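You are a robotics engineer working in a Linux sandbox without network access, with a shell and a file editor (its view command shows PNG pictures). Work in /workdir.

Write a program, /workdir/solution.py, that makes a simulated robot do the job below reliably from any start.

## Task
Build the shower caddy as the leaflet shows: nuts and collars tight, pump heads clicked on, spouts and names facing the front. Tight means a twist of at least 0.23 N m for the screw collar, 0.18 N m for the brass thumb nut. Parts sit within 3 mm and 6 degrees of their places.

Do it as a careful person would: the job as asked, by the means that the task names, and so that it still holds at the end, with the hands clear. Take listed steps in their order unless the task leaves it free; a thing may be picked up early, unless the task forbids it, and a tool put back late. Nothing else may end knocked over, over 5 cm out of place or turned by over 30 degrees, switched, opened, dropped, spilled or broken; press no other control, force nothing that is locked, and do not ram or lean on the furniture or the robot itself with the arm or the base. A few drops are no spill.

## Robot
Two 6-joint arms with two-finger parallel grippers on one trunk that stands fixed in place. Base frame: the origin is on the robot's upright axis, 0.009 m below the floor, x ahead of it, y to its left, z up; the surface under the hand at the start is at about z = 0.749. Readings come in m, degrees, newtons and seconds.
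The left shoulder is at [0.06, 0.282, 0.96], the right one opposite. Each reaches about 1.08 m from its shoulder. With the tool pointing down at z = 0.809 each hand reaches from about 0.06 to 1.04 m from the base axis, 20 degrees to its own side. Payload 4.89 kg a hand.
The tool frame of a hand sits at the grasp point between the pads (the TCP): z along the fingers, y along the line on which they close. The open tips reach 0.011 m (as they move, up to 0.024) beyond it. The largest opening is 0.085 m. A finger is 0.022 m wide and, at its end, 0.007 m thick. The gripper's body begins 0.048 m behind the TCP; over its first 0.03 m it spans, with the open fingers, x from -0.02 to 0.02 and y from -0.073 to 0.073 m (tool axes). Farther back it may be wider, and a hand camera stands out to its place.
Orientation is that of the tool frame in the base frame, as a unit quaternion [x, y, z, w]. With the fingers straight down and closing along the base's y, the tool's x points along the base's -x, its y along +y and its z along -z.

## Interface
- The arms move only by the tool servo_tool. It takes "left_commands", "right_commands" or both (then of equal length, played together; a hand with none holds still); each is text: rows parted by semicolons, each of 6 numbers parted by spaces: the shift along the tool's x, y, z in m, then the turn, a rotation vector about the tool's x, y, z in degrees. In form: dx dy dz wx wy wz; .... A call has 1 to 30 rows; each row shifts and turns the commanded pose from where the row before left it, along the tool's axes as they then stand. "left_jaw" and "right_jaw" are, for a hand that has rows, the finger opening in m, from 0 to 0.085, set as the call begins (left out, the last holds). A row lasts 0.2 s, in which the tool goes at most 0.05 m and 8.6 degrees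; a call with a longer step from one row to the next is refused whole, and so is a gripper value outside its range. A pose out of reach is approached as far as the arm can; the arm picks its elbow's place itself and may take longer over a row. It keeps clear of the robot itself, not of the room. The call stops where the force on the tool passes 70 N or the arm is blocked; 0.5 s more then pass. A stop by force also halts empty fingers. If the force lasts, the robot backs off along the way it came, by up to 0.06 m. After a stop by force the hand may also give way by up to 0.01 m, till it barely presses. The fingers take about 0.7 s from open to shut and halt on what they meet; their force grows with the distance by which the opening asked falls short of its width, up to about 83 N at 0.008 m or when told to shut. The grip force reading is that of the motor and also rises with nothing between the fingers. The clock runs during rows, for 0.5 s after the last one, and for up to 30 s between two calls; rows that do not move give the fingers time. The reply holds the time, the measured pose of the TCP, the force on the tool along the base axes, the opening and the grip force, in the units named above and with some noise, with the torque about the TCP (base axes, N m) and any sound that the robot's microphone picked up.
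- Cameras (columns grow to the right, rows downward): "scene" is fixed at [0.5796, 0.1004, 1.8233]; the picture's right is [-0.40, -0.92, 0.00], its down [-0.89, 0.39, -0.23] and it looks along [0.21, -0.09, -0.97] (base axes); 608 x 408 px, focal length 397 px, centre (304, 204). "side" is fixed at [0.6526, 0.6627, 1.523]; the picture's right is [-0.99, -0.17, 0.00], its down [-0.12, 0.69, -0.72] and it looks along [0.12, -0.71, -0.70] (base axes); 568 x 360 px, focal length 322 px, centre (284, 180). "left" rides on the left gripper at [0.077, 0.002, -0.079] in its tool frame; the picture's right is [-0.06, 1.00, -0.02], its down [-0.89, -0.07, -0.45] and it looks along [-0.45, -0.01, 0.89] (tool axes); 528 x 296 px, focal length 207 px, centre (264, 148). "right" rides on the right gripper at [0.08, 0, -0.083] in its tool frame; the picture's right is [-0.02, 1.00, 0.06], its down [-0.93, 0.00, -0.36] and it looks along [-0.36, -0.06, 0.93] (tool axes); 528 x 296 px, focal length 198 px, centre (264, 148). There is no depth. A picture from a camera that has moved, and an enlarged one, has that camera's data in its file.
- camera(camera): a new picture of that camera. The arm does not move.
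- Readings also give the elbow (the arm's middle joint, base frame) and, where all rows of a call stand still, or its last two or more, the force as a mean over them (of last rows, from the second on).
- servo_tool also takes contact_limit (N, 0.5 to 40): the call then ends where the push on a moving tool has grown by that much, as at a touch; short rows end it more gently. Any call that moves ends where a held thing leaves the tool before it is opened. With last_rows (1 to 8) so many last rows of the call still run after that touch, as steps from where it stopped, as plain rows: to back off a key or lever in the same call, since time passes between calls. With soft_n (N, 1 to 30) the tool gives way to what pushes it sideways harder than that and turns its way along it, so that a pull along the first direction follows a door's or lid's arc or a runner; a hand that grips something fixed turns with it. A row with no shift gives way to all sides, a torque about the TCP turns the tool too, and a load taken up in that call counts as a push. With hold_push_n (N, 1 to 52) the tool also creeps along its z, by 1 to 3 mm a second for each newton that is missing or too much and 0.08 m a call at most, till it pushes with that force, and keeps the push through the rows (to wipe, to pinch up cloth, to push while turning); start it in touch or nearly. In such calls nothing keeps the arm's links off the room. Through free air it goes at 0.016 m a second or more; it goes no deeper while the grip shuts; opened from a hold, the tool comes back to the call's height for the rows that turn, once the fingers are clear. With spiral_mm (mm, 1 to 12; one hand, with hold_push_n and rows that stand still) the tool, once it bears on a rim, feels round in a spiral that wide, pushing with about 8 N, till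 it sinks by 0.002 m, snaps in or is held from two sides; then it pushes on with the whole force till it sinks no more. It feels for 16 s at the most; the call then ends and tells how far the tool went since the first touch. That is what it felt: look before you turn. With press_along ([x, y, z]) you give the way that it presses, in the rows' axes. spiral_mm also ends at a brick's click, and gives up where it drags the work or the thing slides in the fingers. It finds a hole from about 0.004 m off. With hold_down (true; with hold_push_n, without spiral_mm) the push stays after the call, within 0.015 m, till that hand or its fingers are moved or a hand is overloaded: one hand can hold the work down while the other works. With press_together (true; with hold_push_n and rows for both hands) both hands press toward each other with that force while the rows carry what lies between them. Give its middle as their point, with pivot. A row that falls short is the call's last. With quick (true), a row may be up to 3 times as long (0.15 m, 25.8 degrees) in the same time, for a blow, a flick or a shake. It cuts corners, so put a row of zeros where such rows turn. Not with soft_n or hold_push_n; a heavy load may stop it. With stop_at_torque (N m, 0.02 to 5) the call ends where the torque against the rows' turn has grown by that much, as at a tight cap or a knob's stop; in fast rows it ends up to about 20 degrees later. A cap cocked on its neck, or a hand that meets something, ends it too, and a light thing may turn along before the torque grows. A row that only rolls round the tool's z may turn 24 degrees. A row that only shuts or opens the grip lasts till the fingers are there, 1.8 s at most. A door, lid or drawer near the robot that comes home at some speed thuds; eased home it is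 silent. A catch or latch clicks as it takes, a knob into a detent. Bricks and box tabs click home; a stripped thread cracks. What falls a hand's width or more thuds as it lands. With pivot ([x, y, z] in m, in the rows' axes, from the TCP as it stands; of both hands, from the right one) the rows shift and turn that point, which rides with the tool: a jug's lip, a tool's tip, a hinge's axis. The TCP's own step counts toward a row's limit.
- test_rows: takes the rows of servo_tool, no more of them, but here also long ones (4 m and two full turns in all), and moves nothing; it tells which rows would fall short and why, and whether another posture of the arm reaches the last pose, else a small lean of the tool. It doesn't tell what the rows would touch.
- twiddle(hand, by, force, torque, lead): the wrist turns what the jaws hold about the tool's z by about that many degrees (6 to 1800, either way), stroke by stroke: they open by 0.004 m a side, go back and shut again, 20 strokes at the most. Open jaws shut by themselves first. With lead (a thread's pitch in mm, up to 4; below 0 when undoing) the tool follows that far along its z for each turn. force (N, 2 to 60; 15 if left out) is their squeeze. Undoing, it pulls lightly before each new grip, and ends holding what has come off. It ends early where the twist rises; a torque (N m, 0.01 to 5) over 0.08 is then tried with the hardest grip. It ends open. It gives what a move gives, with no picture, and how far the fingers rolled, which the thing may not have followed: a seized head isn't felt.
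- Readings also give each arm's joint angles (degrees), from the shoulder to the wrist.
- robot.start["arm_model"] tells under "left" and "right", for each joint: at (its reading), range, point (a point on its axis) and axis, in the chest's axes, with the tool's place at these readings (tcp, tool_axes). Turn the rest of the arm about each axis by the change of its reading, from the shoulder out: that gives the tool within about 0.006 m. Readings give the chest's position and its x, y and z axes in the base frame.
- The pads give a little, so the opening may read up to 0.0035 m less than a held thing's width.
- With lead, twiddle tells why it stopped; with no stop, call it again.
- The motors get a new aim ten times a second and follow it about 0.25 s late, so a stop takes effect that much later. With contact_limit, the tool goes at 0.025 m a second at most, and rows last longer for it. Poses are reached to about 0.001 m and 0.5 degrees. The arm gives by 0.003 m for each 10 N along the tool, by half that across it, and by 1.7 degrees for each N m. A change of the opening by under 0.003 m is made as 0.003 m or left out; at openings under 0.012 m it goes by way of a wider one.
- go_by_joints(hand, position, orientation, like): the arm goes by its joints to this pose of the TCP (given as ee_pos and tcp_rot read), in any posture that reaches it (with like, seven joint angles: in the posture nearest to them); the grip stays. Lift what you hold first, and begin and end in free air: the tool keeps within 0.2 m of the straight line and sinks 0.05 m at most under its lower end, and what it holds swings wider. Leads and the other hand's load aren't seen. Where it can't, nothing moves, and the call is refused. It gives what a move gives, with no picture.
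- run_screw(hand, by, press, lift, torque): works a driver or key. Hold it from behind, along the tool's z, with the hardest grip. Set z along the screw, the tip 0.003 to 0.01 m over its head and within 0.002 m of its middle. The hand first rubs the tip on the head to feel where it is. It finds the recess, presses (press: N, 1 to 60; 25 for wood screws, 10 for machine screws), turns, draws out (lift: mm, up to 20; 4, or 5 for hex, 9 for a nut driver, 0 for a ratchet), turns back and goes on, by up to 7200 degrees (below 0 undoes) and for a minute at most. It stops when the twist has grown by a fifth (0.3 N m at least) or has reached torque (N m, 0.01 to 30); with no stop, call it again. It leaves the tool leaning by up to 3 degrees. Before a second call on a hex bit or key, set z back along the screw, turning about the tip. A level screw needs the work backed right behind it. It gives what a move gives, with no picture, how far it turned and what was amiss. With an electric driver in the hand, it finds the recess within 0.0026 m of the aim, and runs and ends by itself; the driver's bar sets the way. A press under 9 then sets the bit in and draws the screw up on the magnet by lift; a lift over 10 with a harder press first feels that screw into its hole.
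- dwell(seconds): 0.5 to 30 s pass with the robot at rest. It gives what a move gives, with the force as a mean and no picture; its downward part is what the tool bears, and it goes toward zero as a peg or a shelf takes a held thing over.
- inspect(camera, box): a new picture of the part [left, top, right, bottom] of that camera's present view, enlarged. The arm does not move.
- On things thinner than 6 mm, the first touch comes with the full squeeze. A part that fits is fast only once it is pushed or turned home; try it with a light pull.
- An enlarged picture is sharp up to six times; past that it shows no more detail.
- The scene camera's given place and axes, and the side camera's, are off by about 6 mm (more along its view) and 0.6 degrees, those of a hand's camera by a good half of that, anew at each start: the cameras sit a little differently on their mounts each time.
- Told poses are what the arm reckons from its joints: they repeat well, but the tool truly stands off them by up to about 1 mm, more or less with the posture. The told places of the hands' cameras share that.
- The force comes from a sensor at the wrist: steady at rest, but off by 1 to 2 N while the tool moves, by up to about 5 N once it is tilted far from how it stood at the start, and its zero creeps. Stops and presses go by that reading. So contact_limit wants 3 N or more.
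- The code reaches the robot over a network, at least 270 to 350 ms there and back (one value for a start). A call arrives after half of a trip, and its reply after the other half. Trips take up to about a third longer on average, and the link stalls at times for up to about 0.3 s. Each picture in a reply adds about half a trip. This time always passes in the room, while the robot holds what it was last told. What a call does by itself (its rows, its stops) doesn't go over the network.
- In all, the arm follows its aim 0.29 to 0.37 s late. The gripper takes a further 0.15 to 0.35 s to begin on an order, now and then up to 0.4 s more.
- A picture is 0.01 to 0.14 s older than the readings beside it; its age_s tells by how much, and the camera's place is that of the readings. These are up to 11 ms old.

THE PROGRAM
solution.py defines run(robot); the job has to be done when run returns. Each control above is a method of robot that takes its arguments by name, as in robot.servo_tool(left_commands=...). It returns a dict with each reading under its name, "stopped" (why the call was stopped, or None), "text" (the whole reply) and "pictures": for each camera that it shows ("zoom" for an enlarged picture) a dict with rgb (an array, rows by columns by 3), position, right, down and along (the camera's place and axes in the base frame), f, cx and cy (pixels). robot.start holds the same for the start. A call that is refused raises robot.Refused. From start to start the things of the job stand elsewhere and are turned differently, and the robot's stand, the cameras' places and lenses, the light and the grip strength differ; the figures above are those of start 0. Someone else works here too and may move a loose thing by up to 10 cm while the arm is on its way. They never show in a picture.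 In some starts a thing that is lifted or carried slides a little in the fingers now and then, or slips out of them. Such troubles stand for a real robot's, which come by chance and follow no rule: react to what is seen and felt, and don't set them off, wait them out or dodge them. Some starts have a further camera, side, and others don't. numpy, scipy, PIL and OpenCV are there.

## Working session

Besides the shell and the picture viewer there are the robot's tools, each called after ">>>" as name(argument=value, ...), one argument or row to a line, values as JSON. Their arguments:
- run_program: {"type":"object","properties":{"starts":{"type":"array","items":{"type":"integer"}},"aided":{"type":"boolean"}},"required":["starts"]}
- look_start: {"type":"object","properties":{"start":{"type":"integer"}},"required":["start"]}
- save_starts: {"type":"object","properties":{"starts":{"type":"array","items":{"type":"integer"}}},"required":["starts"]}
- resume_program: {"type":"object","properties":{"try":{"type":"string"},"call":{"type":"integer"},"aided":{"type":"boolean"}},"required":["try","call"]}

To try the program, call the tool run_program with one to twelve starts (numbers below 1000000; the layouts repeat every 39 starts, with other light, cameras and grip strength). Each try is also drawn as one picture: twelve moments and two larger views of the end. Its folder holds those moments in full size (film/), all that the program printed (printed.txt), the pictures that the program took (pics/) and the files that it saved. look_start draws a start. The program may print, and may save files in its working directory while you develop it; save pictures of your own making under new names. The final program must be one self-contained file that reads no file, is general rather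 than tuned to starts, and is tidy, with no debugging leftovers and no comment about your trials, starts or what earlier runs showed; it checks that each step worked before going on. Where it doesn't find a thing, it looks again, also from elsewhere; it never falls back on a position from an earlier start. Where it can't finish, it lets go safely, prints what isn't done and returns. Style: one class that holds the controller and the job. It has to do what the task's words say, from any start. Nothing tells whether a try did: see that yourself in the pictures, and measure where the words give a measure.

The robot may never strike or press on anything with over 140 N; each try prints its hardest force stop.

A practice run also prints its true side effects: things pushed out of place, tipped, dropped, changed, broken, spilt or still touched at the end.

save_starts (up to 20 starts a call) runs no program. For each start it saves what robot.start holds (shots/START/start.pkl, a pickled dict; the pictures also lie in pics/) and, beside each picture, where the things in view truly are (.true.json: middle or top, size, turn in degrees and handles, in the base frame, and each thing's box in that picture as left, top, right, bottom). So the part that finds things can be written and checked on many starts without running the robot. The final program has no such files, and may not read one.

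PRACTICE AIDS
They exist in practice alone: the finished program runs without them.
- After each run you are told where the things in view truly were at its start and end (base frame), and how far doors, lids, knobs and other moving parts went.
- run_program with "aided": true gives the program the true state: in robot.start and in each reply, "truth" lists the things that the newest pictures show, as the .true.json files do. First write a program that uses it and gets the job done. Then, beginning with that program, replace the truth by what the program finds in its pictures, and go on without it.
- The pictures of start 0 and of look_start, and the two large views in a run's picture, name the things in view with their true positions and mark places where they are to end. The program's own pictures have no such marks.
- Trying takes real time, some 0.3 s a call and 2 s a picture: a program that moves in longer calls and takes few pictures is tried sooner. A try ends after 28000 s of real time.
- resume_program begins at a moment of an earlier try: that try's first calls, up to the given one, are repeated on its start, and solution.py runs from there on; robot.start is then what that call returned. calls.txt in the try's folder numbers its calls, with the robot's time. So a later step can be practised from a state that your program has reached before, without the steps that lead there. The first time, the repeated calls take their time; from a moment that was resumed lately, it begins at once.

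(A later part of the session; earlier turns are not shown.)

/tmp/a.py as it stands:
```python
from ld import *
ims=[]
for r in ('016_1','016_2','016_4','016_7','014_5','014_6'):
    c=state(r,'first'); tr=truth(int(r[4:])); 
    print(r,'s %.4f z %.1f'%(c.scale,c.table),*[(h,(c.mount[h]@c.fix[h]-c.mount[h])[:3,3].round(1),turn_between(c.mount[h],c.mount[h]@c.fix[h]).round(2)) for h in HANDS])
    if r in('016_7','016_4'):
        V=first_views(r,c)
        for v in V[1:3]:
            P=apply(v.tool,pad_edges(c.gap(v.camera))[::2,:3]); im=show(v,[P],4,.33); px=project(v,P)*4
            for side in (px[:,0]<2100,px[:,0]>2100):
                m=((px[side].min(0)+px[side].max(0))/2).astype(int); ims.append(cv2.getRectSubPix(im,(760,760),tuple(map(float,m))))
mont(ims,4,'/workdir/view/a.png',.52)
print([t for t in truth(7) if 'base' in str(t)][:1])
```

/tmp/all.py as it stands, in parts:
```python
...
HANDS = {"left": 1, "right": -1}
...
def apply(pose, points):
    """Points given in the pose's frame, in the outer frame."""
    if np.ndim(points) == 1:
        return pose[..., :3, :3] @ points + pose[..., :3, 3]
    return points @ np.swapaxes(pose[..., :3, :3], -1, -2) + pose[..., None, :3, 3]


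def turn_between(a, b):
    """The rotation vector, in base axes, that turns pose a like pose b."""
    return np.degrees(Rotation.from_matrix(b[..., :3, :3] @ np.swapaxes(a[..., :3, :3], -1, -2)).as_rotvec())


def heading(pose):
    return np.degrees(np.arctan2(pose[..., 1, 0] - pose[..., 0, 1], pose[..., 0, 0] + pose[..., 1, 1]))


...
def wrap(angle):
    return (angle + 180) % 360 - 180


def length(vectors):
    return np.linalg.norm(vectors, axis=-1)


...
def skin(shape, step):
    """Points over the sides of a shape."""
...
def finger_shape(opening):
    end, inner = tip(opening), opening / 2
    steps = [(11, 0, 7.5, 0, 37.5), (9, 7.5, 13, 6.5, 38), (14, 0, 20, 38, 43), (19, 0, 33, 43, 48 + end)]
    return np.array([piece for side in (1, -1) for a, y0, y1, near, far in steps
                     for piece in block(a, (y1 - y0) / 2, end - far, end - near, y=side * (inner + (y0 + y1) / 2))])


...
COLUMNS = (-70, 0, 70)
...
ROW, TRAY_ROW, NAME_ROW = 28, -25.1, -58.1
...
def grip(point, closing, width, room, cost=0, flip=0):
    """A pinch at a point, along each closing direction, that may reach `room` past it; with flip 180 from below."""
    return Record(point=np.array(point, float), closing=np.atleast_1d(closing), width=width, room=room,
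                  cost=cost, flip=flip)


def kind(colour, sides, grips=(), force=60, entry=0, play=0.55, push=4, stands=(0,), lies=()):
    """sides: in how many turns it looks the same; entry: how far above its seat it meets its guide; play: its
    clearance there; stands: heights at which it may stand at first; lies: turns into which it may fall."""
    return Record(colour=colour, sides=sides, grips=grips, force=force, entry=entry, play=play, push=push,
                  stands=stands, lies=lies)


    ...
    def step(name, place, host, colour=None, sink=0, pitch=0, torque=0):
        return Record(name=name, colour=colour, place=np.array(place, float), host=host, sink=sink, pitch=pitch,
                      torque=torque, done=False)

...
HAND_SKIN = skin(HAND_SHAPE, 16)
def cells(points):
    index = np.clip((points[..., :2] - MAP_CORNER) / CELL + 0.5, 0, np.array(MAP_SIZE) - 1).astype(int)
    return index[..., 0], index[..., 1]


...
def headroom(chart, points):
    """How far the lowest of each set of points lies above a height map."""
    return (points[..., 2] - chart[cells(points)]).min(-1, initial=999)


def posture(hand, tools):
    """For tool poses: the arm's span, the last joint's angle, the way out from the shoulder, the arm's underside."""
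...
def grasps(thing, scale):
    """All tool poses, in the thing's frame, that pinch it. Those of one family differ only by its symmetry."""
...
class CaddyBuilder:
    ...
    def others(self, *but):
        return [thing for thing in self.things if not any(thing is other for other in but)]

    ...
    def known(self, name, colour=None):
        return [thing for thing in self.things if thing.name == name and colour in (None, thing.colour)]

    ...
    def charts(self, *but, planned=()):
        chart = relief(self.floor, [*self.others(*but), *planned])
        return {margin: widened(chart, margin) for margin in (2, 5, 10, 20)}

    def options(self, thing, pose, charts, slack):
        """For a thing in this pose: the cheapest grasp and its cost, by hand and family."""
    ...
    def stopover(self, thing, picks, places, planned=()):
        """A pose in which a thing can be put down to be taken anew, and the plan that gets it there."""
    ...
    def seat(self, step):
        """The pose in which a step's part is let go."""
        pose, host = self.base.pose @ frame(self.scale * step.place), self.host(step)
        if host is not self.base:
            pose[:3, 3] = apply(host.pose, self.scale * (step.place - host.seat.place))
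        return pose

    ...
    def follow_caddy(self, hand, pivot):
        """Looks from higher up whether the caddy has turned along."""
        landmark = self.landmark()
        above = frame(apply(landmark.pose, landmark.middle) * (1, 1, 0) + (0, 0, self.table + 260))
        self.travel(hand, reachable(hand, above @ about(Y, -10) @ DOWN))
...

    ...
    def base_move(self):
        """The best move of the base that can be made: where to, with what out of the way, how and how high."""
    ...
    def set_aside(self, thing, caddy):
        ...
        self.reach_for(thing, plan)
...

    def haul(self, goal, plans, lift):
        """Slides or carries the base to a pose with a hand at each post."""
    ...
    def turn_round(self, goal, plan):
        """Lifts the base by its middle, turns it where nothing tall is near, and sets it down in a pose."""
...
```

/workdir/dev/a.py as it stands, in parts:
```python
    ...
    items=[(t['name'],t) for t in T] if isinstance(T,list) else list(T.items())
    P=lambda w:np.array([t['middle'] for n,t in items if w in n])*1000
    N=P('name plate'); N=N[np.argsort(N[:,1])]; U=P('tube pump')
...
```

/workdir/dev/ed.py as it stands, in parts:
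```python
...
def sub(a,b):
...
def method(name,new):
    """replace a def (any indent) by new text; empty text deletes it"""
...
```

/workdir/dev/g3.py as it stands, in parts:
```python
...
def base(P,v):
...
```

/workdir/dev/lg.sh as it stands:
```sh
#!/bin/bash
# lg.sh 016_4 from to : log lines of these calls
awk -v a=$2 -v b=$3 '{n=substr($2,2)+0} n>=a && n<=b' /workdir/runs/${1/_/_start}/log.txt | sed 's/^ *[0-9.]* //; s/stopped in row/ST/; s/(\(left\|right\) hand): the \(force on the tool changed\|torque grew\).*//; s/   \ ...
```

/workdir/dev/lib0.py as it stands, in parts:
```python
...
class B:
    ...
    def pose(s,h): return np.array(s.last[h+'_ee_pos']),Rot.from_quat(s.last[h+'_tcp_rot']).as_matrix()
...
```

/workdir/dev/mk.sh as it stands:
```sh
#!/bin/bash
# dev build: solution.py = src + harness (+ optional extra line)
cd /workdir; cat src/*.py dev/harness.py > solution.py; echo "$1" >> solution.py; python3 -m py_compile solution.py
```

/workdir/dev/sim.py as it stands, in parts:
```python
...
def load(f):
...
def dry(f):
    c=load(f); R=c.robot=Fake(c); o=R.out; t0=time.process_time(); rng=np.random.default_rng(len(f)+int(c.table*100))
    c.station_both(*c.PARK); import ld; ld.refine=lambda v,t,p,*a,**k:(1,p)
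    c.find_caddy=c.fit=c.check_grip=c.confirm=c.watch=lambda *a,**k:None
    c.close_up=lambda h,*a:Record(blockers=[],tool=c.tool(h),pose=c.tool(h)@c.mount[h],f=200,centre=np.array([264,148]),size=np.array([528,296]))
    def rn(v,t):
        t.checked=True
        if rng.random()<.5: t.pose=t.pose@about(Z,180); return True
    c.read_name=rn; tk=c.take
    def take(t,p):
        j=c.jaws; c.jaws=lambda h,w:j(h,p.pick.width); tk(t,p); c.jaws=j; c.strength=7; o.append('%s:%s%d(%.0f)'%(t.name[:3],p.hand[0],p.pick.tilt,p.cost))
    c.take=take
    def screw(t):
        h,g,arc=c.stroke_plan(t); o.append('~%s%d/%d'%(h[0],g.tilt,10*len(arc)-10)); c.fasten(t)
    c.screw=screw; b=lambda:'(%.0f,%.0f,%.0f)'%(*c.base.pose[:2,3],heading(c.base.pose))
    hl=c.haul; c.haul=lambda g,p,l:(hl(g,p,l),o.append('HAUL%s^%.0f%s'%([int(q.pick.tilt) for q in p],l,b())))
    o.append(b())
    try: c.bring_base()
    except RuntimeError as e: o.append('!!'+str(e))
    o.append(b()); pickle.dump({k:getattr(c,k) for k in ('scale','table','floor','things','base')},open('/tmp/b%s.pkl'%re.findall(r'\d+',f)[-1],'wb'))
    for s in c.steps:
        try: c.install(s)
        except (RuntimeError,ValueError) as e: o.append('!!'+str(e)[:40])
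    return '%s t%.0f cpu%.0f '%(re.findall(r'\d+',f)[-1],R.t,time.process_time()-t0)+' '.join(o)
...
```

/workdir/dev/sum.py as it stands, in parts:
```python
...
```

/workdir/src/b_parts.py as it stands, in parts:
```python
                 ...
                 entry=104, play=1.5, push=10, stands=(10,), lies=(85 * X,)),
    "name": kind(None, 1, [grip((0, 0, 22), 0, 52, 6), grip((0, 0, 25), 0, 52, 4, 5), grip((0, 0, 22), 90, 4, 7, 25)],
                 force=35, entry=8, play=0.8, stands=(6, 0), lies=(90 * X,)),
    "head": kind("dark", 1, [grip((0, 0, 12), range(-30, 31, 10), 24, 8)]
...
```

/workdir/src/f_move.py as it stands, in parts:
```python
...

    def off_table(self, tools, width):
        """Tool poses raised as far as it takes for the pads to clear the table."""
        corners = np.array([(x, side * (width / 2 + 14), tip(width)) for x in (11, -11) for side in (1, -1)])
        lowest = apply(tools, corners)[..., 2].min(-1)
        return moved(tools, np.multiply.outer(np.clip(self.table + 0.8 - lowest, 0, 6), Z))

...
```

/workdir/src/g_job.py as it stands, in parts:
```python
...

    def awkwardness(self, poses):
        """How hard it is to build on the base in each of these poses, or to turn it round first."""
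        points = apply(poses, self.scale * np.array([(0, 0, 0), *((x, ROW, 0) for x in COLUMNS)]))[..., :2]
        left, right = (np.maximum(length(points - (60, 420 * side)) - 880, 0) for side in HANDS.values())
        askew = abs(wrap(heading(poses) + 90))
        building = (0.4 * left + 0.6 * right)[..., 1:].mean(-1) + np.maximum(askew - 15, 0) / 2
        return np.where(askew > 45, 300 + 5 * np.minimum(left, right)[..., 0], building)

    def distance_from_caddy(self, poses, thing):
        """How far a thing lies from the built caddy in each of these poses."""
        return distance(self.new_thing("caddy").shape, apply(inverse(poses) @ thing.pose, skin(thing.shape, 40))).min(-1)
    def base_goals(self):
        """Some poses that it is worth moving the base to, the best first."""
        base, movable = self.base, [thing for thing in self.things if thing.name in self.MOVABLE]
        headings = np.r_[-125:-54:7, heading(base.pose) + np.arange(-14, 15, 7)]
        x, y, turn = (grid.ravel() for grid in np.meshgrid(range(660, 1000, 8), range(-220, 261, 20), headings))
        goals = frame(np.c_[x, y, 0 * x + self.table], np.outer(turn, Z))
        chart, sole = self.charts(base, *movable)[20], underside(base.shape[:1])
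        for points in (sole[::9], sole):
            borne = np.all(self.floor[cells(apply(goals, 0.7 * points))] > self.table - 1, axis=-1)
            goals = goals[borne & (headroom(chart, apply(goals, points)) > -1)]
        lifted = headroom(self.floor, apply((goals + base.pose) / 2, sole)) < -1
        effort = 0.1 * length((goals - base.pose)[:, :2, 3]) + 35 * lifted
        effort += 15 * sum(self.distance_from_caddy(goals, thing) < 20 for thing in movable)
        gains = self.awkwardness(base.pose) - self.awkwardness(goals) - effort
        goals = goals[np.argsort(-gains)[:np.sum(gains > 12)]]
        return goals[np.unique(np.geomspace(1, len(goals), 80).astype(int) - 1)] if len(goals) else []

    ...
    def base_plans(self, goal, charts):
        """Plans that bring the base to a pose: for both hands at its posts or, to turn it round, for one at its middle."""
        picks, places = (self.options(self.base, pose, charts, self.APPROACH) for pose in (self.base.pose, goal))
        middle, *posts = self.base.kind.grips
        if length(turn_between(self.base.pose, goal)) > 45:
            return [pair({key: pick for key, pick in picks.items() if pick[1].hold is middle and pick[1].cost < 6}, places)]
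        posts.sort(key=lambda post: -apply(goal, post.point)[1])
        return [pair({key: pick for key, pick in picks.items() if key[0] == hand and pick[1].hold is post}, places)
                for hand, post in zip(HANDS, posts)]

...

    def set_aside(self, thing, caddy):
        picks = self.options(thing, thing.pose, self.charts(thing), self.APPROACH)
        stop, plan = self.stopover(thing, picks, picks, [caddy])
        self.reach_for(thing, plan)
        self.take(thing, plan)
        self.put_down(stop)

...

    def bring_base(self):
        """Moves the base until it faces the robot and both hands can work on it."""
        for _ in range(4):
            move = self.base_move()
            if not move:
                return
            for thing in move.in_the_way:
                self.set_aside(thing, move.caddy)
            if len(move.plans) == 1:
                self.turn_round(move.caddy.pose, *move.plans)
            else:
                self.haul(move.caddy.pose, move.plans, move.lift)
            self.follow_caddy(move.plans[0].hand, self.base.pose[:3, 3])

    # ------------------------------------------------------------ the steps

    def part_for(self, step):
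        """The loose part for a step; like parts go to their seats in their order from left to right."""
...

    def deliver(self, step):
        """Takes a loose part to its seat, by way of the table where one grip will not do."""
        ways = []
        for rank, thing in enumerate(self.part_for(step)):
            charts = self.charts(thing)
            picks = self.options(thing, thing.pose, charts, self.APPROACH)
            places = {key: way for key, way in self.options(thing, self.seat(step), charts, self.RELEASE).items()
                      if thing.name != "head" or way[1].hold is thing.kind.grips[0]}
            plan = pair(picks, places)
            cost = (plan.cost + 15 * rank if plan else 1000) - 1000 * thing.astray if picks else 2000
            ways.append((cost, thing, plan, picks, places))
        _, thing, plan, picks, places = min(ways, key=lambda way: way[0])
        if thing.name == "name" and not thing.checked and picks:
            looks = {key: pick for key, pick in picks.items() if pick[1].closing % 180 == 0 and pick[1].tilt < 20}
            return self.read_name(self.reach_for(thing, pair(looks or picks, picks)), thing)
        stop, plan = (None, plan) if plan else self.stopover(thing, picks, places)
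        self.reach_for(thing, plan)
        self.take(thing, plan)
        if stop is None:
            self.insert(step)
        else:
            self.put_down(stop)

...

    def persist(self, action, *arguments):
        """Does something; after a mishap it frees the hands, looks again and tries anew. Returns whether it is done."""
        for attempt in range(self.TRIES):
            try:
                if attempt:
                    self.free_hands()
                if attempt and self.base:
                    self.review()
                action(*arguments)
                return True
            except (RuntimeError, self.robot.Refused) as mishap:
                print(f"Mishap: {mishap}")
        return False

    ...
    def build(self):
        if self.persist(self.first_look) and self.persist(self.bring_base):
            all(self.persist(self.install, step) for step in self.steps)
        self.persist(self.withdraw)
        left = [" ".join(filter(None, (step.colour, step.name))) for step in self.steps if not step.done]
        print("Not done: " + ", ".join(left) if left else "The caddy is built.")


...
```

```bash
cd /workdir/dev && sed -i "s/'middle'/'centre'/" a.py && python3 a.py
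```

```text
[('name', 'caddy base'), ('centre', [0.898, -0.05, 0.816]), ('size', [0.293, 0.136, 0.134]), ('yaw', -103.0), ('tilt', 0), ('foot_top_z', [0.749, 0.883]), ('box', [35, 191, 196, 273])]
0 [85. 85.] 133.0 | [ 765. -439.  738. -358.  711. -277.] [801. 374. 825. 216. 960. 333.]
1 [70. 96.] 100.0 | 2 [80. 80.] 121.0 | 3 [77. 77.] 76.0 | 4 [84. 83.] 174.0 | 5 [89. 90.] 118.0 | 6 [82. 82.] 104.0 | 7 [79. 79.] 97.0 | 8 [89. 89.] 153.0 | 9 [83. 82.] 115.0 | 10 [78. 78.] 89.0 | 11 [78. 89.] 79.0 | 12 [83. 82.] 78.0 | 13 [78. 78.] 122.0 | 14 [84. 83.] 83.0 | 15 [80. 81.] 89.0 | 16 [90. 89.] 102.0 | 17 [81. 80.] 87.0 | 18 [78. 77.] 68.0 | 19 [89. 89.] 126.0 | 20 [77. 78.] 95.0 | 21 [77. 77.] 97.0 | 22 [86. 86.] 128.0 | 23 [88. 88.] 98.0 | 24 [85. 75.] 93.0 | 25 [77. 76.] 92.0 | 26 [84. 83.] 117.0 | 27 [88. 87.] 183.0 | 28 [90. 89.] 148.0 | 29 [80. 80.] 77.0 | 30 [86. 85.] 73.0 | 31 [82. 81.] 146.0 | 32 [78. 78.] 143.0 | 33 [61. 95.] 89.0 | 34 [79. 78.] 92.0 | 35 [85. 84.] 72.0 | 36 [80. 85.] 75.0 | 37 [84. 84.] 147.0 | 38 [88. 89.] 104.0 | 39 [85. 85.] 132.0 | [ 765. -439.  738. -358.  711. -277.] [801. 374. 825. 216. 960. 333.]
green [ 829.47 -296.72] []
orange [ 839.78 -357.01] []
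pink [ 813.89 -202.58] [('l', 0, -50), ('l', 0, -45), ('l', 0, -40), ('l', 0, -35), ('l', 0, -30), ('l', 0, 30), ('l', 0, 35), ('l', 0, 40), ('l', 0, 45), ('l', 0, 50), ('l', 90, -45), ('l', 90, -40), ('l', 90, -35), ('l', 90, -30), ('l', 90, -25), ('l', 90, 25), ('l', 90, 30), ('l', 90, 35), ('l', 90, 40), ('l', 90, 45), ('r', 0, -50), ('r', 0, -45), ('r', 0, -40), ('r', 0, -35), ('r', 0, -30), ('r', 0, -25), ('r', 0, -20), ('r', 0, -15), ('r', 0, -10), ('r', 0, -5)]
```

```bash
cd /workdir/dev && cat > a.py <<'EOF'
from sim import *
c=load('/tmp/b33.pkl')
t=c.known('name','orange')[0]; c.options(t,t.pose,c.charts(t),14); ch=c.charts(t)
print(c.known('rack')[0].pose[:2,3],heading(c.known('rack')[0].pose),heading(t.pose))
for g in c.grasps['name']:
    if g.closing==90 and g.tilt in(-50,-40,-30,0,30,40,50):
        T=(t.pose@g.pose)[None]; p=posture('right',T); B=apply(T,HAND_SKIN)[0]; k=np.argmin(B[:,2]-ch[10][cells(B)])
        print(g.tilt,p.span,p.spin,headroom(ch[2],apply(T,skin(finger_shape(18),6))),headroom(ch[10],B),HAND_SKIN[k],B[k],headroom(ch[10],p.underside))
EOF
python3 a.py
```

```text
[ 917.93 -282.88] 101.63235898632885 99.001098195602
-50 [722.56] [-129.06] [9.25] -14.651785413549646 [-20. -71. -48.] [ 915.28 -379.92  823.42] [194.54]
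-40 [707.32] [-121.93] [9.25] -9.53818808187657 [-20. -71. -48.] [ 913.65 -369.62  828.53] [210.89]
-30 [695.28] [-116.24] [9.25] -14.630592580609687 [ -4.17 -71.   -48.  ] [ 914.1  -372.48  823.44] [223.42]
0 [673.36] [-104.25] [9.25] -17.238601486368793 [ -4.17 -71.   -48.  ] [ 909.24 -341.79  825.56] [231.11]
30 [671.94] [-95.64] [9.25] -26.715585428189797 [-20. -71. -48.] [ 902.41 -298.66  811.35] [186.09]
40 [675.49] [-92.86] [9.25] -39.906866712430315 [-20. -71. -48.] [ 901.35 -291.93  802.82] [158.38]
50 [680.9] [-89.76] [9.25] -49.95031880207091 [-20. -71. -48.] [ 900.49 -286.5   792.78] [129.3]
```

```bash
cd /workdir/dev && cat > p9.py <<'EOF'
from ed import *
sub('''    "name": kind(None, 1, [grip((0, 0, 22), 0, 52, 6), grip((0, 0, 25), 0, 52, 4, 5), grip((0, 0, 22), 90, 4, 7, 25)],
''','''    "name": kind(None, 1, [grip((0, 0, 22), 0, 52, 6), grip((0, 0, 25), 0, 52, 4, 5)]
                 + [grip((x, 0, 22), 90, 4, 7, 25 + abs(x)) for x in (0, -15, 15)],
''')
method('awkwardness','''
    def awkwardness(self, poses):
        """How hard it is to build on the base in each of these poses, or to turn it round first."""
        points = apply(poses, self.scale * np.array([(0, 0, 0), *((x, ROW, 0) for x in COLUMNS)]))[..., :2]
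        left, right = (np.maximum(length(points - (60, 420 * side)) - 880, 0) for side in HANDS.values())
        askew = abs(wrap(heading(poses) + 90))
        building = (0.4 * left + 0.6 * right)[..., 1:].mean(-1) + np.maximum(askew - 15, 0) / 2
        turning = 300 + 8 * np.maximum(np.minimum(left, right)[..., 0] - 16, 0)
        return np.where(askew > 45, turning, building)
''')
sub("effort += 15 * sum(","effort += 20 * sum(")
method('bring_base','''
    def bring_base(self):
        """Moves the base until it faces the robot and both hands can work on it."""
        for _ in range(7):
            move = self.base_move()
            if not move:
                return
            for thing in move.in_the_way:
                self.set_aside(thing, move.caddy)
            if move.in_the_way:
                continue
            if len(move.plans) == 1:
                self.turn_round(move.caddy.pose, *move.plans)
            else:
                self.haul(move.caddy.pose, move.plans, move.lift)
            self.follow_caddy(move.plans[0].hand, self.base.pose[:3, 3])
''')
sub('''    def set_aside(self, thing, caddy):
        picks = self.options(thing, thing.pose, self.charts(thing), self.APPROACH)
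        stop, plan = self.stopover(thing, picks, picks, [caddy])
''','''    def set_aside(self, thing, *planned):
        picks = self.picks(thing)
        stop, plan = self.stopover(thing, picks, picks, planned)
''')
sub('''    def off_table(self''','''    def picks(self, thing):
        return self.options(thing, thing.pose, self.charts(thing), self.APPROACH)

    def off_table(self''')
sub('''            charts = self.charts(thing)
            picks = self.options(thing, thing.pose, charts, self.APPROACH)
            places = {key: way for key, way in self.options(thing, self.seat(step), charts, self.RELEASE).items()
                      if thing.name != "head" or way[1].hold is thing.kind.grips[0]}
''','''            picks, places = self.picks(thing), self.options(thing, self.seat(step), self.charts(thing), self.RELEASE)
            if thing.name == "head":
                places = {key: way for key, way in places.items() if way[1].hold is thing.kind.grips[0]}
''')
sub('''        if thing.name == "name" and not thing.checked and picks:
''','''        if not picks:
            return self.make_room(thing)
        if thing.name == "name" and not thing.checked:
''')
sub('''    def deliver(self, step):''','''    def make_room(self, thing):
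        """Sets aside the nearest loose part that keeps the hands from a thing."""
        for other in sorted(self.others(thing), key=lambda other: length((other.pose - thing.pose)[:2, 3]))[:3]:
            if other.name in self.MOVABLE and not other.seat and self.picks(other):
                return self.set_aside(other)
        raise RuntimeError(f"no hand can get at the {thing.name}")

    def deliver(self, step):''')
sub('''    def persist(self''','''    def next_step(self):
        """Of the like steps that are due, the first whose part a hand can get at."""
        left = [step for step in self.steps if not step.done]
        return max((step for step in left if step.name == left[0].name), default=None, key=lambda step: any(
            not thing.seat and self.picks(thing) for thing in self.known(step.name, step.colour)))

    def persist(self''')
sub('''            all(self.persist(self.install, step) for step in self.steps)
''','''            for step in iter(self.next_step, None):
                if not self.persist(self.install, step):
                    break
''')
EOF
python3 p9.py; time python3 sim.py looks/c{21,33,12,8,9,10}.pkl; ./mk.sh
```

```text
21 t762 cpu57 (1006,101,92) col:l0(0) hea:l-15(12) HAUL[-20, -35]^0(940,260,99) tra:r0(1) col:l0(0) hea:l0(0) bas:l5(12) (700,180,-90) tra:r0(1) bot:l0(0) bot:l0(0) bot:l-10(6) pla:l0(3) nut:l15(8) ~l0/300 nut:r0(0) ~l0/300 pum:r-25(14) pum:r-15(9) pum:r-20(11) col:l-5(7) ~l0/300 col:l0(4) ~l0/300 col:r0(6) ~l0/300 hea:l0(0) hea:l0(0) hea:r5(7) nam:r0(13) nam:r-20(15) nam:r0(6) nam:l-20(32) nam:r-20(19)
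33 t530 cpu13 (952,-9,-97) col:l0(0) HAUL[-30, -20]^43(716,180,-90) (716,180,-90) tra:l0(3) bot:l-35(24) bot:l0(0) bot:l-10(5) pla:l0(3) nut:l-15(10) ~l0/300 nut:r0(0) ~r0/300 pum:r-30(16) pum:r-15(11) pum:r-10(6) col:l0(4) ~l0/300 col:l0(4) ~l0/300 col:l5(7) ~l0/300 hea:l0(0) hea:l0(1) hea:l-10(5) !!no hand can get at the name nam:r50(66) nam:r-15(8) nam:r-20(19)
12 t562 cpu12 (889,-194,87) bas:r0(4) (868,-180,-97) tra:r0(4) bot:l-40(20) bot:r-20(12) bot:r-40(20) pla:r-5(8) nut:r-15(8) ~r-25/140 nut:r0(0) ~r0/300 pum:r-15(9) pum:r-10(7) pum:r-5(4) col:r-15(12) ~r-10/150 col:r-10(9) ~r0/300 col:r0(5) ~r0/300 hea:r-15(8) hea:r-10(7) hea:r-5(3) nam:r-15(12) nam:r-5(9) nam:r-20(21) nam:r-5(5) nam:r-20(21)
8 t598 cpu16 (921,-157,-125) tra:r0(2) bas:r-10(8) (836,-140,-76) tra:r0(2) bot:l-20(12) bot:l-50(33) bot:l-45(31) pla:r0(4) nut:l-5(5) ~r0/300 nut:r0(1) ~r0/300 pum:r-10(6) pum:r-10(6) pum:r-10(6) col:r-15(12) ~r0/300 col:l-30(19) ~r0/300 col:r-25(34) ~r0/300 hea:l-20(10) hea:r-5(3) hea:r-15(8) nam:r-10(32) nam:r-10(41) nam:r-15(17)
9 t560 cpu8 (915,-29,-87) HAUL[-15, -15]^0(868,-40,-94) (868,-40,-94) tra:r0(3) bot:l-20(11) bot:l-25(13) bot:l-35(18) pla:r-30(18) nut:l-15(8) ~l-20/150 nut:r-5(3) ~r0/300 pum:r-30(15) pum:r-20(10) pum:r-15(8) col:l-20(14) ~l-25/140 col:r-15(12) ~r-20/140 col:r-10(9) ~r0/300 hea:l-20(17) hea:r-15(9) hea:r-10(5) nam:r-15(8) nam:r-20(19) nam:r-20(19)
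10 t577 cpu13 (928,-199,-90) col:r0(0) HAUL[-45, -10]^0(820,-100,-90) (820,-100,-90) tra:r0(3) bot:l-10(8) bot:l-20(13) bot:r-25(13) pla:r0(3) nut:r-10(5) ~l0/300 nut:r0(0) ~r0/300 pum:r-10(6) pum:r-5(3) pum:r0(0) col:l-15(12) ~r0/300 col:r-15(12) ~r0/300 col:r0(4) ~r0/300 hea:r-5(5) hea:r0(1) hea:r0(0) nam:r0(30) nam:r-20(14) nam:r-20(19) nam:r-25(29)
real	1m2.706s
user	1m56.477s
sys	0m2.422s
```

```bash
cd /workdir/dev && python3 - <<'EOF'
from ed import *
sub("if length(turn_between(self.base.pose, goal)) > 45:","if length(turn_between(self.base.pose, goal)) > 70:")
s=open('sim.py').read()
s=s.replace("    for s in c.steps:\n","    for s in iter(c.next_step,None):\n").replace("o.append('!!'+str(e)[:40])","o.append('!!'+str(e)[:40]); s.done=True")
open('sim.py','w').write(s)
EOF
./mk.sh
```

```text
(no output)
```

>>> run_program(
  starts=[21,33,23,25],
)

```text
start 21: the program ran to its end; ended at 1625 s after 731 calls; force stops 0; side effects: none; picture: runs/021_start21/film.png
truly, at the start (base frame, m): caddy base middle [1.005, 0.1, 0.792], turned 92.0 degrees; green caddy bottle middle [0.654, 0.506, 0.789], turned 180.0 degrees; dip tube pump middle [0.923, -0.13, 0.806], turned 120.0 degrees; green name plate middle [0.858, -0.323, 0.75], turned -81.0 degrees; orange caddy bottle middle [0.84, 0.517, 0.789], turned 69.0 degrees; dip tube pump middle [0.938, -0.179, 0.806], turned -74.0 degrees; orange name plate middle [0.835, -0.171, 0.75], turned 99.0 degrees; pink caddy bottle middle [0.958, 0.448, 0.789], turned 57.0 degrees; dip tube pump middle [0.952, -0.228, 0.806], turned 172.0 degrees; pink name plate middle [0.846, -0.247, 0.75], turned 99.0 degrees; lock plate middle [0.808, 0.004, 0.746], turned 91.0 degrees; white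 drip tray middle [0.704, 0.111, 0.74], turned 90.0 degrees; screw collar middle [0.868, 0.341, 0.739], turned -112.0 degrees; pump head middle [0.777, 0.239, 0.741], turned -90.0 degrees; screw collar middle [0.779, 0.362, 0.739], turned -111.0 degrees; pump head middle [0.923, 0.397, 0.741], turned -147.0 degrees
truly, at the end (base frame, m): caddy base middle [0.699, 0.179, 0.792], turned -90.0 degrees; green caddy bottle middle [0.725, 0.244, 0.795], turned -179.0 degrees; dip tube pump middle [0.724, 0.244, 0.821], turned 132.0 degrees; green name plate middle [0.646, 0.245, 0.751], turned -90.0 degrees; orange caddy bottle middle [0.725, 0.179, 0.795], turned 90.0 degrees; dip tube pump middle [0.725, 0.179, 0.821], turned -42.0 degrees; orange name plate middle [0.645, 0.179, 0.751], turned -90.0 degrees; pink caddy bottle middle [0.725, 0.114, 0.795], turned 90.0 degrees; dip tube pump middle [0.725, 0.114, 0.821], turned -180.0 degrees; pink name plate middle [0.645, 0.115, 0.751], turned -90.0 degrees; lock plate middle [0.724, 0.179, 0.833], turned 90.0 degrees; white drip tray middle [0.676, 0.179, 0.746], turned 90.0 degrees; screw collar middle [0.725, 0.179, 0.851], turned 83.0 degrees; pump head middle [0.71, 0.245, 0.886], turned -91.0 degrees; screw collar middle [0.725, 0.244, 0.851], turned 84.0 degrees; pump head middle [0.71, 0.114, 0.885], turned -91.0 degrees
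The caddy is built.

start 33: the program ran to its end; ended at 1367 s after 676 calls; force stops 0; side effects: none; picture: runs/021_start33/film.png
truly, at the start (base frame, m): caddy base middle [0.952, -0.009, 0.795], turned -97.0 degrees; green caddy bottle middle [1.053, 0.269, 0.792], turned -64.0 degrees; dip tube pump middle [0.908, -0.232, 0.81], turned -132.0 degrees; green name plate middle [0.83, -0.296, 0.753], turned 100.0 degrees; orange caddy bottle middle [0.704, 0.432, 0.792], turned 135.0 degrees; dip tube pump middle [0.918, -0.283, 0.81], turned 129.0 degrees; orange name plate middle [0.84, -0.356, 0.753], turned -81.0 degrees; pink caddy bottle middle [0.96, 0.291, 0.792], turned 86.0 degrees; dip tube pump middle [0.928, -0.334, 0.81], turned -66.0 degrees; pink name plate middle [0.815, -0.202, 0.753], turned -81.0 degrees; lock plate middle [0.831, 0.013, 0.749], turned -87.0 degrees; white drip tray middle [0.741, -0.067, 0.743], turned -79.0 degrees; screw collar middle [0.731, 0.172, 0.741], turned -42.0 degrees; pump head middle [0.864, 0.395, 0.743], turned -164.0 degrees; screw collar middle [0.86, 0.293, 0.741], turned -98.0 degrees; pump head middle [0.928, 0.187, 0.743], turned -98.0 degrees
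truly, at the end (base frame, m): caddy base middle [0.716, 0.18, 0.795], turned -90.0 degrees; green caddy bottle middle [0.742, 0.245, 0.799], turned -90.0 degrees; dip tube pump middle [0.743, 0.245, 0.825], turned -102.0 degrees; green name plate middle [0.661, 0.245, 0.754], turned -90.0 degrees; orange caddy bottle middle [0.742, 0.18, 0.799], turned 90.0 degrees; dip tube pump middle [0.742, 0.179, 0.825], turned -156.0 degrees; orange name plate middle [0.662, 0.179, 0.754], turned 90.0 degrees; pink caddy bottle middle [0.742, 0.114, 0.799], turned 90.0 degrees; dip tube pump middle [0.742, 0.114, 0.825], turned -7.0 degrees; pink name plate middle [0.662, 0.113, 0.754], turned -90.0 degrees; lock plate middle [0.744, 0.179, 0.837], turned -90.0 degrees; white drip tray middle [0.693, 0.18, 0.749], turned -90.0 degrees; screw collar middle [0.742, 0.245, 0.855], turned -164.0 degrees; pump head middle [0.727, 0.18, 0.89], turned -90.0 degrees; screw collar middle [0.742, 0.18, 0.855], turned 66.0 degrees; pump head middle [0.727, 0.114, 0.89], turned -89.0 degrees
Mishap: the collar is not between the fingers
The caddy is built.

start 23: the program ran to its end; ended at 1789 s after 851 calls; force stops 0; side effects: none; picture: runs/021_start23/film.png
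truly, at the start (base frame, m): caddy base middle [0.968, -0.117, 0.81], turned -82.0 degrees; green caddy bottle middle [1.02, 0.426, 0.806], turned -66.0 degrees; dip tube pump middle [0.938, -0.338, 0.825], turned 168.0 degrees; green name plate middle [0.789, -0.29, 0.762], turned -89.0 degrees; orange caddy bottle middle [0.936, 0.301, 0.806], turned -139.0 degrees; dip tube pump middle [0.913, -0.39, 0.825], turned 1.0 degrees; orange name plate middle [0.793, -0.466, 0.762], turned -89.0 degrees; pink caddy bottle middle [0.969, 0.107, 0.806], turned 155.0 degrees; dip tube pump middle [0.888, -0.443, 0.825], turned -57.0 degrees; pink name plate middle [0.791, -0.378, 0.762], turned 91.0 degrees; lock plate middle [0.802, -0.088, 0.755], turned -91.0 degrees; white drip tray middle [0.728, -0.055, 0.75], turned -85.0 degrees; screw collar middle [0.85, 0.112, 0.748], turned -90.0 degrees; pump head middle [0.761, 0.134, 0.751], turned -98.0 degrees; screw collar middle [0.873, 0.166, 0.748], turned -103.0 degrees; pump head middle [0.759, 0.197, 0.751], turned -140.0 degrees
truly, at the end (base frame, m): caddy base middle [0.923, -0.121, 0.81], turned -90.0 degrees; green caddy bottle middle [0.952, -0.046, 0.813], turned -90.0 degrees; dip tube pump middle [0.952, -0.045, 0.842], turned -137.0 degrees; green name plate middle [0.861, -0.047, 0.763], turned -89.0 degrees; orange caddy bottle middle [0.953, -0.121, 0.813], turned 179.0 degrees; dip tube pump middle [0.953, -0.12, 0.842], turned 41.0 degrees; orange name plate middle [0.861, -0.122, 0.763], turned -90.0 degrees; pink caddy bottle middle [0.953, -0.196, 0.813], turned 91.0 degrees; dip tube pump middle [0.953, -0.195, 0.842], turned -39.0 degrees; pink name plate middle [0.862, -0.195, 0.763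], turned -90.0 degrees; lock plate middle [0.953, -0.121, 0.856], turned -90.0 degrees; white drip tray middle [0.897, -0.121, 0.757], turned -90.0 degrees; screw collar middle [0.953, -0.121, 0.877], turned 99.0 degrees; pump head middle [0.936, -0.195, 0.916], turned -91.0 degrees; screw collar middle [0.952, -0.046, 0.877], turned 77.0 degrees; pump head middle [0.936, -0.12, 0.916], turned -91.0 degrees
Mishap: the nut is not where it should be
Mishap: the name does not go in
The caddy is built.

start 25: the program ran to its end; ended at 1228 s after 594 calls; force stops 0; side effects: caddy nut on the floor; picture: runs/021_start25/film.png
truly, at the start (base frame, m): caddy base middle [0.957, 0.161, 0.792], turned -92.0 degrees; green caddy bottle middle [0.864, 0.542, 0.789], turned 40.0 degrees; dip tube pump middle [0.926, -0.162, 0.806], turned -120.0 degrees; green name plate middle [0.799, -0.166, 0.751], turned -84.0 degrees; orange caddy bottle middle [0.879, 0.367, 0.789], turned -38.0 degrees; dip tube pump middle [0.911, -0.211, 0.806], turned -29.0 degrees; orange name plate middle [0.807, -0.242, 0.751], turned 95.0 degrees; pink caddy bottle middle [0.965, 0.348, 0.789], turned -171.0 degrees; dip tube pump middle [0.897, -0.26, 0.806], turned -39.0 degrees; pink name plate middle [0.815, -0.319, 0.751], turned -84.0 degrees; lock plate middle [0.81, 0.027, 0.748], turned 94.0 degrees; white drip tray middle [0.7, 0.106, 0.74], turned -84.0 degrees; screw collar middle [0.822, 0.247, 0.739], turned -97.0 degrees; pump head middle [0.753, 0.307, 0.741], turned -89.0 degrees; screw collar middle [0.741, -0.249, 0.739], turned -121.0 degrees; pump head middle [0.651, 0.37, 0.741], turned -92.0 degrees
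truly, at the end (base frame, m): caddy base middle [0.701, 0.101, 0.792], turned -84.0 degrees; green caddy bottle middle [0.72, 0.168, 0.796], turned 6.0 degrees; dip tube pump middle [0.926, -0.162, 0.806], turned -120.0 degrees; green name plate middle [0.799, -0.166, 0.751], turned -84.0 degrees; orange caddy bottle middle [0.727, 0.103, 0.796], turned 5.0 degrees; dip tube pump middle [0.911, -0.211, 0.806], turned -29.0 degrees; orange name plate middle [0.807, -0.242, 0.751], turned 95.0 degrees; pink caddy bottle middle [0.733, 0.038, 0.796], turned -174.0 degrees; dip tube pump middle [0.897, -0.26, 0.806], turned -39.0 degrees; pink name plate middle [0.815, -0.319, 0.751], turned -84.0 degrees; lock plate middle [0.728, 0.103, 0.833], turned 96.0 degrees; white drip tray middle [0.678, 0.099, 0.747], turned -84.0 degrees; screw collar middle [0.822, 0.247, 0.739], turned -97.0 degrees; pump head middle [0.779, 0.303, 0.741], turned -86.0 degrees; screw collar middle [0.724, -0.196, 0.739], turned -121.0 degrees; pump head middle [0.651, 0.37, 0.741], turned -92.0 degrees
Mishap: the tray has slipped out of the fingers
Mishap: the tray is not between the fingers
Mishap: the nut has slipped out of the fingers
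Mishap: the nut does not get to its seat
Mishap: the collar is not where it should be
Mishap: no hand can get at the nut
Not done: nut, pump, pump, pump, collar, collar, collar, head, head, head, green name, orange name, pink name
```

```bash
cd /workdir/dev; python3 sum.py 021; grep -h "NAME" ../runs/021_start33/log.txt
```

```text
21 | pre:l0l-15r0l0l0l0, tra:r0, bot:l0, bot:l0, bot:l-10, pla:l0, nut:l15 ~l0/300x9, nut:r0 ~l0/300x9, pum:r-25, pum:r-15, pum:r-20, col:l-5 ~l0/300x4, col:l0 ~l0/300x4, col:r0 ~l0/300x4, hea:l0, hea:l0, hea:r5, nam:r0r-20, nam:r0r0l-20 p11+1, nam:r0r0l-20 | 1624.4 #731 END real 1970 cpu 109
23 | pre:, tra:r0, bot:l-45, bot:l-50 p4, bot:r-45, pla:r45, nut:l-30 ~l-40/110x20, nut:r-15 [#228 the nut is not where it should be], nut:r-15 ~r-15/140x16, pum:r-35, pum:r-25, pum:r-20, col:r-35 ~r-30/100x10, col:r-20 ~r-25/120x8, col:r-15 ~r-20/130x7, hea:l-40, hea:r-25, hea:r-20, nam:r0r-15 p12+11+11+2 [#722 the name does not go in], nam:r-15 p4, nam:r-10r-15, nam:r0r0r-15 p1+1 | 1788.7 #851 END real 2386 cpu 75
25 | pre:r0r0r0 [#40 the tray has slipped out of the fingers] [#90 the tray is not between the fingers], tra:r0, bot:l0, bot:l0, bot:l-10, pla:r-20, nut:l0 [#259 the nut has slipped out of the fingers], nut:r-15 ~l0/300x9, nut:r0r0r0r0r0r0r0 [#470 the nut does not get to its seat], nut:r0r0r0 [#543 the collar is not where it should be], nut: [#591 no hand can get at the nut] | 1227.4 #594 END real 1367 cpu 332
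33 | pre:l0, tra:l0, bot:l-35, bot:l0, bot:l-10, pla:l0, nut:l-15 ~l0/300x7, nut:r0 p5 ~r0/300x7, pum:r-30, pum:r-20, pum:r-10, col:l0 ~l0/300x3, col:l0 [#362 the collar is not between the fingers], col:l20 ~l0/300x4, col:l5 ~l0/300x4, hea:l0, hea:l0, hea:l-10, nam:r50r50r-15 p2, nam:r0r0r-20 p1+4, nam:r0r-20 | 1366.6 #676 END real 1681 cpu 69
1165.6 #571 NAME orange False
1238.2 #609 NAME green False
1326.8 #655 NAME pink True
```

View /workdir/runs/021_start25/film.png

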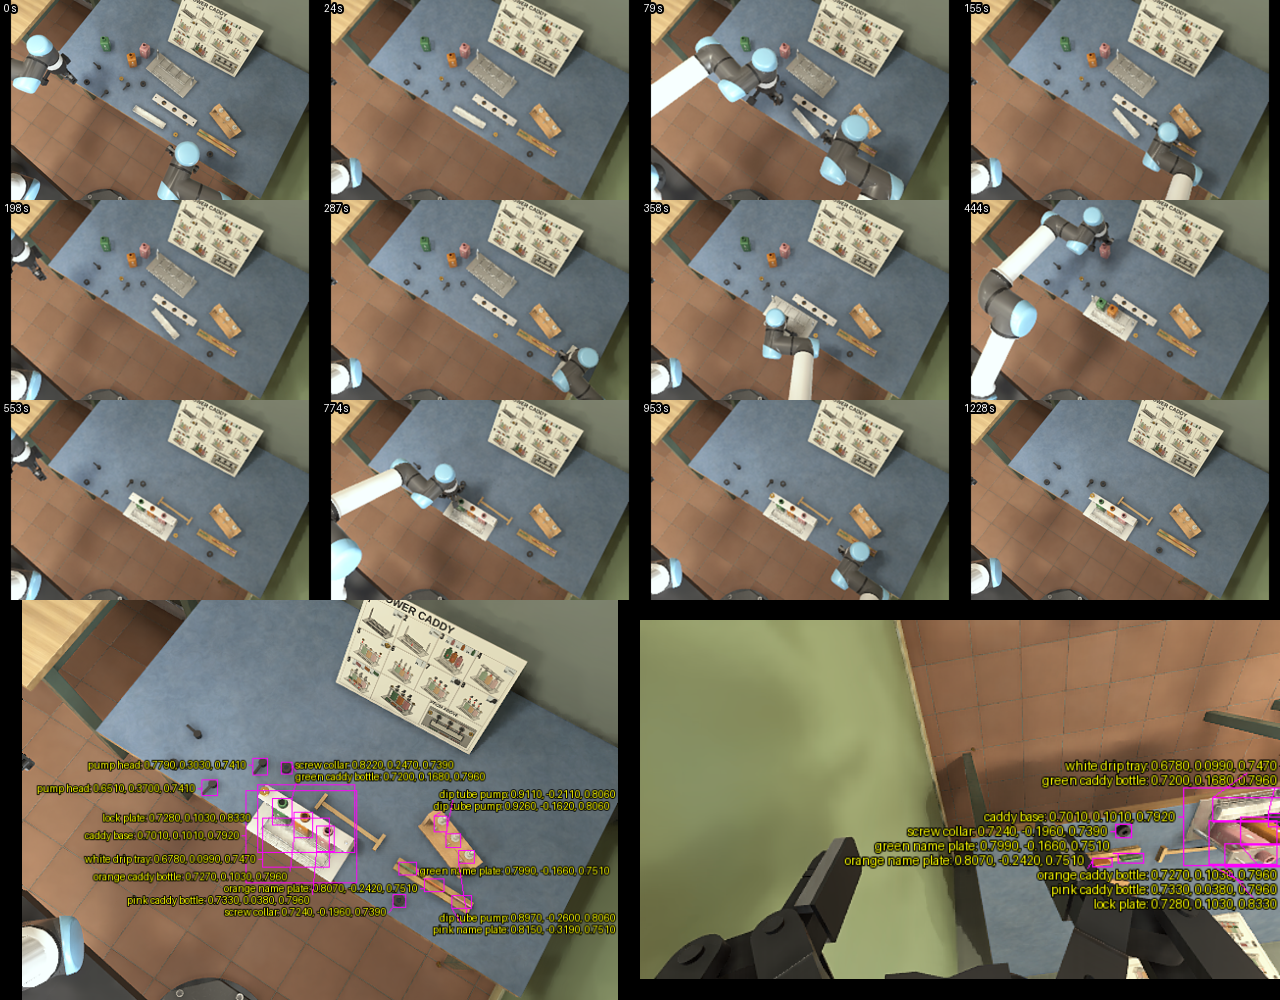

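```bash
cd /workdir/dev && ./lg.sh 021_25 36 41; echo; ./lg.sh 021_25 78 91; echo; ./lg.sh 021_25 252 260;  grep -h "left the tool\|slipped" ../runs/*/log.txt | cut -c1-260; grep -n "^40 \|^259 " ../runs/021_start25/calls.txt | cut -c1-900
```

```text
#36 fit tray light 0.92 [700.1 103.8 732.5] h96.5 t0.0 moved [0.8 -2.1 1. ] [0. 0. 0.1] [36, 34]
#37 r 5 [699.7 103.9 787.6] F [-0.1 0.2 0.8] T -0.03 -0.01 0.02 gap 47.2 0 e57 s-67
#38 r 5 conta=6 [699.8 103.8 768.6] F [0.1 -0.2 0.7] T 0.05 0.02 0.01 gap 47.2 0 e57 s-66
#38 feel False [-0.2 0. 0.7]
#39 r 1 right=0.029 [699.8 103.7 768.7] F [-0.1 -0.1 0.4] T 0.01 -0.01 0.01 gap 33.2 18 e57 s-66
#40 r 23 [733.8 -41.2 801.1] F [-0.7 -0.1 0.2] T 0.01 -0.09 0.01 gap 28.8 0 e71 s-50 ST 8 (right hand): the held thing left the tool; the commanded pose is now the measur
#40 !!! put_down RuntimeError('the tray has slipped out of the fingers')
#41 r 1 right=0.0378 [733.8 -40.8 801.2] F [-0.6 0.3 0.2] T -0.02 -0.08 0.01 gap 37.6 0 e71 s-50

#78 EXAM tray 0.86 [725.1 18.4 740.3] h78.1 t5.0 -> [725.8 18.7 740.2] h78.2 t5.7 True
#79 l 25 [421. 602. 1097.1] F [-0.4 -0.7 0. ] T 0.12 -0.05 0.0 gap 85.2 0 e110 s-46
#80 r 25 right=0.085 [792.1 -229.1 814.5] F [0. 0.4 0.9] T -0.06 0.04 0.02 gap 85.2 0 e84 s5
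#82 r 4 [789.8 -169.9 812.5] F [-0.6 0.2 0.2] T -0.02 -0.08 0.03 gap 85.2 0 e80 s9
#83 EXAM nut 0.61 [797.2 -169.4 743.6] h-82.8 t113.1 -> [797.4 -173.4 743.9] h-85.7 t110.9 True
#83 LOOK s=0.9319 z=731.2 missing [] []
#83 BASE [956.8 161. 731.2] h-92.1 t0.0 -> ('[700. 100. 731.2] h-85.1 t0.0', ['tray'], [('left', np.int64(-20)), ('right', np.int64(-45))], np.float64(59.39281845299456))
#83 STOP [816. -408. 731.2] h0.0 t0.0
#83 HOVER tray light [725.8 18.7 740.2] h78.2 t5.7 right tilt 0 closing 90 90 at [0. 0. 14.9] cost 4
#84 r 19 right=0.0475 [668.5 33.6 872.9] F [-0.7 -0.2 0.3] T 0.03 -0.11 0.02 gap 47.2 0 e65 s-51
#86 r 4 [728. 20.8 869.3] F [-0.7 0.2 0.4] T -0.02 -0.11 0.02 gap 47.2 0 e53 s-54
#87 fit tray light 0.90 [725.1 17.4 742.8] h78.0 t6.4 moved [-0.5 -1.4 2.6] [0.5 1.4 -0.2] [87, 85]
#88 r 5 [727.4 19.6 797.6] F [-0.3 0.1 0.3] T 0.0 -0.05 0.01 gap 47.2 0 e56 s-54
#89 r 5 conta=6 [728.2 19.9 778.6] F [-0.6 0. 0.2] T 0.01 -0.1 0.03 gap 47.2 0 e56 s-54
#89 feel False [-0. 0.2 0.6]
#90 r 1 right=0.0267 [728.2 20. 778.9] F [-0.6 0.1 0.8] T 0.03 -0.1 0.03 gap 26.4 0 e56 s-54
#90 !!! take RuntimeError('the tray is not between the fingers')
#91 r 1 right=0.0354 [728.2 20. 778.8] F [-0.6 0. 0.2] T 0.01 -0.1 0.03 gap 35.2 0 e56 s-54

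#252 l 23 left_=0.0371 [734. 404.2 796.8] F [-0.3 -0.2 0. ] T 0.05 -0.04 0.02 gap 37.2 0 e92 s30
#254 l 4 [770.8 357.4 797.2] F [-0.2 0. -0.7] T 0.01 -0.02 0.0 gap 37.2 0 e84 s34
#255 fit nut brass 0.89 [771.2 357. 732.4] h-0.4 t0.0 moved [0.1 -0.2 1.3] [-0. 0. -0.1] [255, 253]
#256 l 4 [772. 357.1 778.1] F [0.1 -0.3 0. ] T 0.05 0.0 0.01 gap 37.2 0 e84 s34
#257 l 5 conta=6 [770.9 357.5 758.1] F [0.2 0. -0.1] T 0.02 0.02 0.01 gap 37.2 0 e85 s34
#257 feel False [-0.3 0.5 -0.1]
#258 l 1 left_=0.0121 [771. 357.3 758.4] F [-0.2 -0.1 -0.3] T 0.03 -0.04 0.01 gap 22.8 43 e85 s34
#259 l 12 [729.2 292.3 871.2] F [0.2 -0.1 -0.6] T 0.03 0.02 -0.01 gap 12.0 0 e88 s3 heard: thud ST 10 (left hand): the held thing left the tool; the commanded pose is now
#259 !!! insert RuntimeError('the nut has slipped out of the fingers')
#260 l 1 left_=0.021 [729.2 292. 871.3] F [-0.3 0.2 -0.2] T -0.02 -0.04 -0.01 gap 21.2 0 e88 s3 heard: thud
  ! # 58 t 123.7 r2.7 l [0.8697 0.1059 1.0206] [-33.87 -14.79  -0.06] F [1.0, 1.0, 0.6] T [-0.11, 0.14, -0.06] gap 0.02 0.0 elb 46.5 ['heard: thud', 'stopped in row 8 (left hand): the held thing left the tool; the commanded pose is now the measured one']
 211.7 #103   . r 12 [909.3 -43.7 911.3] F [ 0.4  0.4 -1.2] T -0.04 0.06 0.01 gap 33.9 0 e30 s-79 stopped in row 12 (right hand): the held thing left the tool; the commanded pose is now the measured one
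 211.7 #103 !!! insert RuntimeError('stopped in row 12 (right hand): the held thing left the tool; the commanded pose is now the measured one')
  70.9 #40   . r 23 [733.8 -41.2 801.1] F [-0.7 -0.1  0.2] T 0.01 -0.09 0.01 gap 28.8 0 e71 s-50 stopped in row 8 (right hand): the held thing left the tool; the commanded pose is now the measured one
  70.9 #40 !!! put_down RuntimeError('the tray has slipped out of the fingers')
 527.7 #259   . l 12 [729.2 292.3 871.2] F [ 0.2 -0.1 -0.6] T 0.03 0.02 -0.01 gap 12.0 0 e88 s3 heard: thud stopped in row 10 (left hand): the held thing left the tool; the commanded pose is now the measured one
 527.7 #259 !!! insert RuntimeError('the nut has slipped out of the fingers')
40:40 70.9 s servo_tool
259:259 527.7 s servo_tool
```

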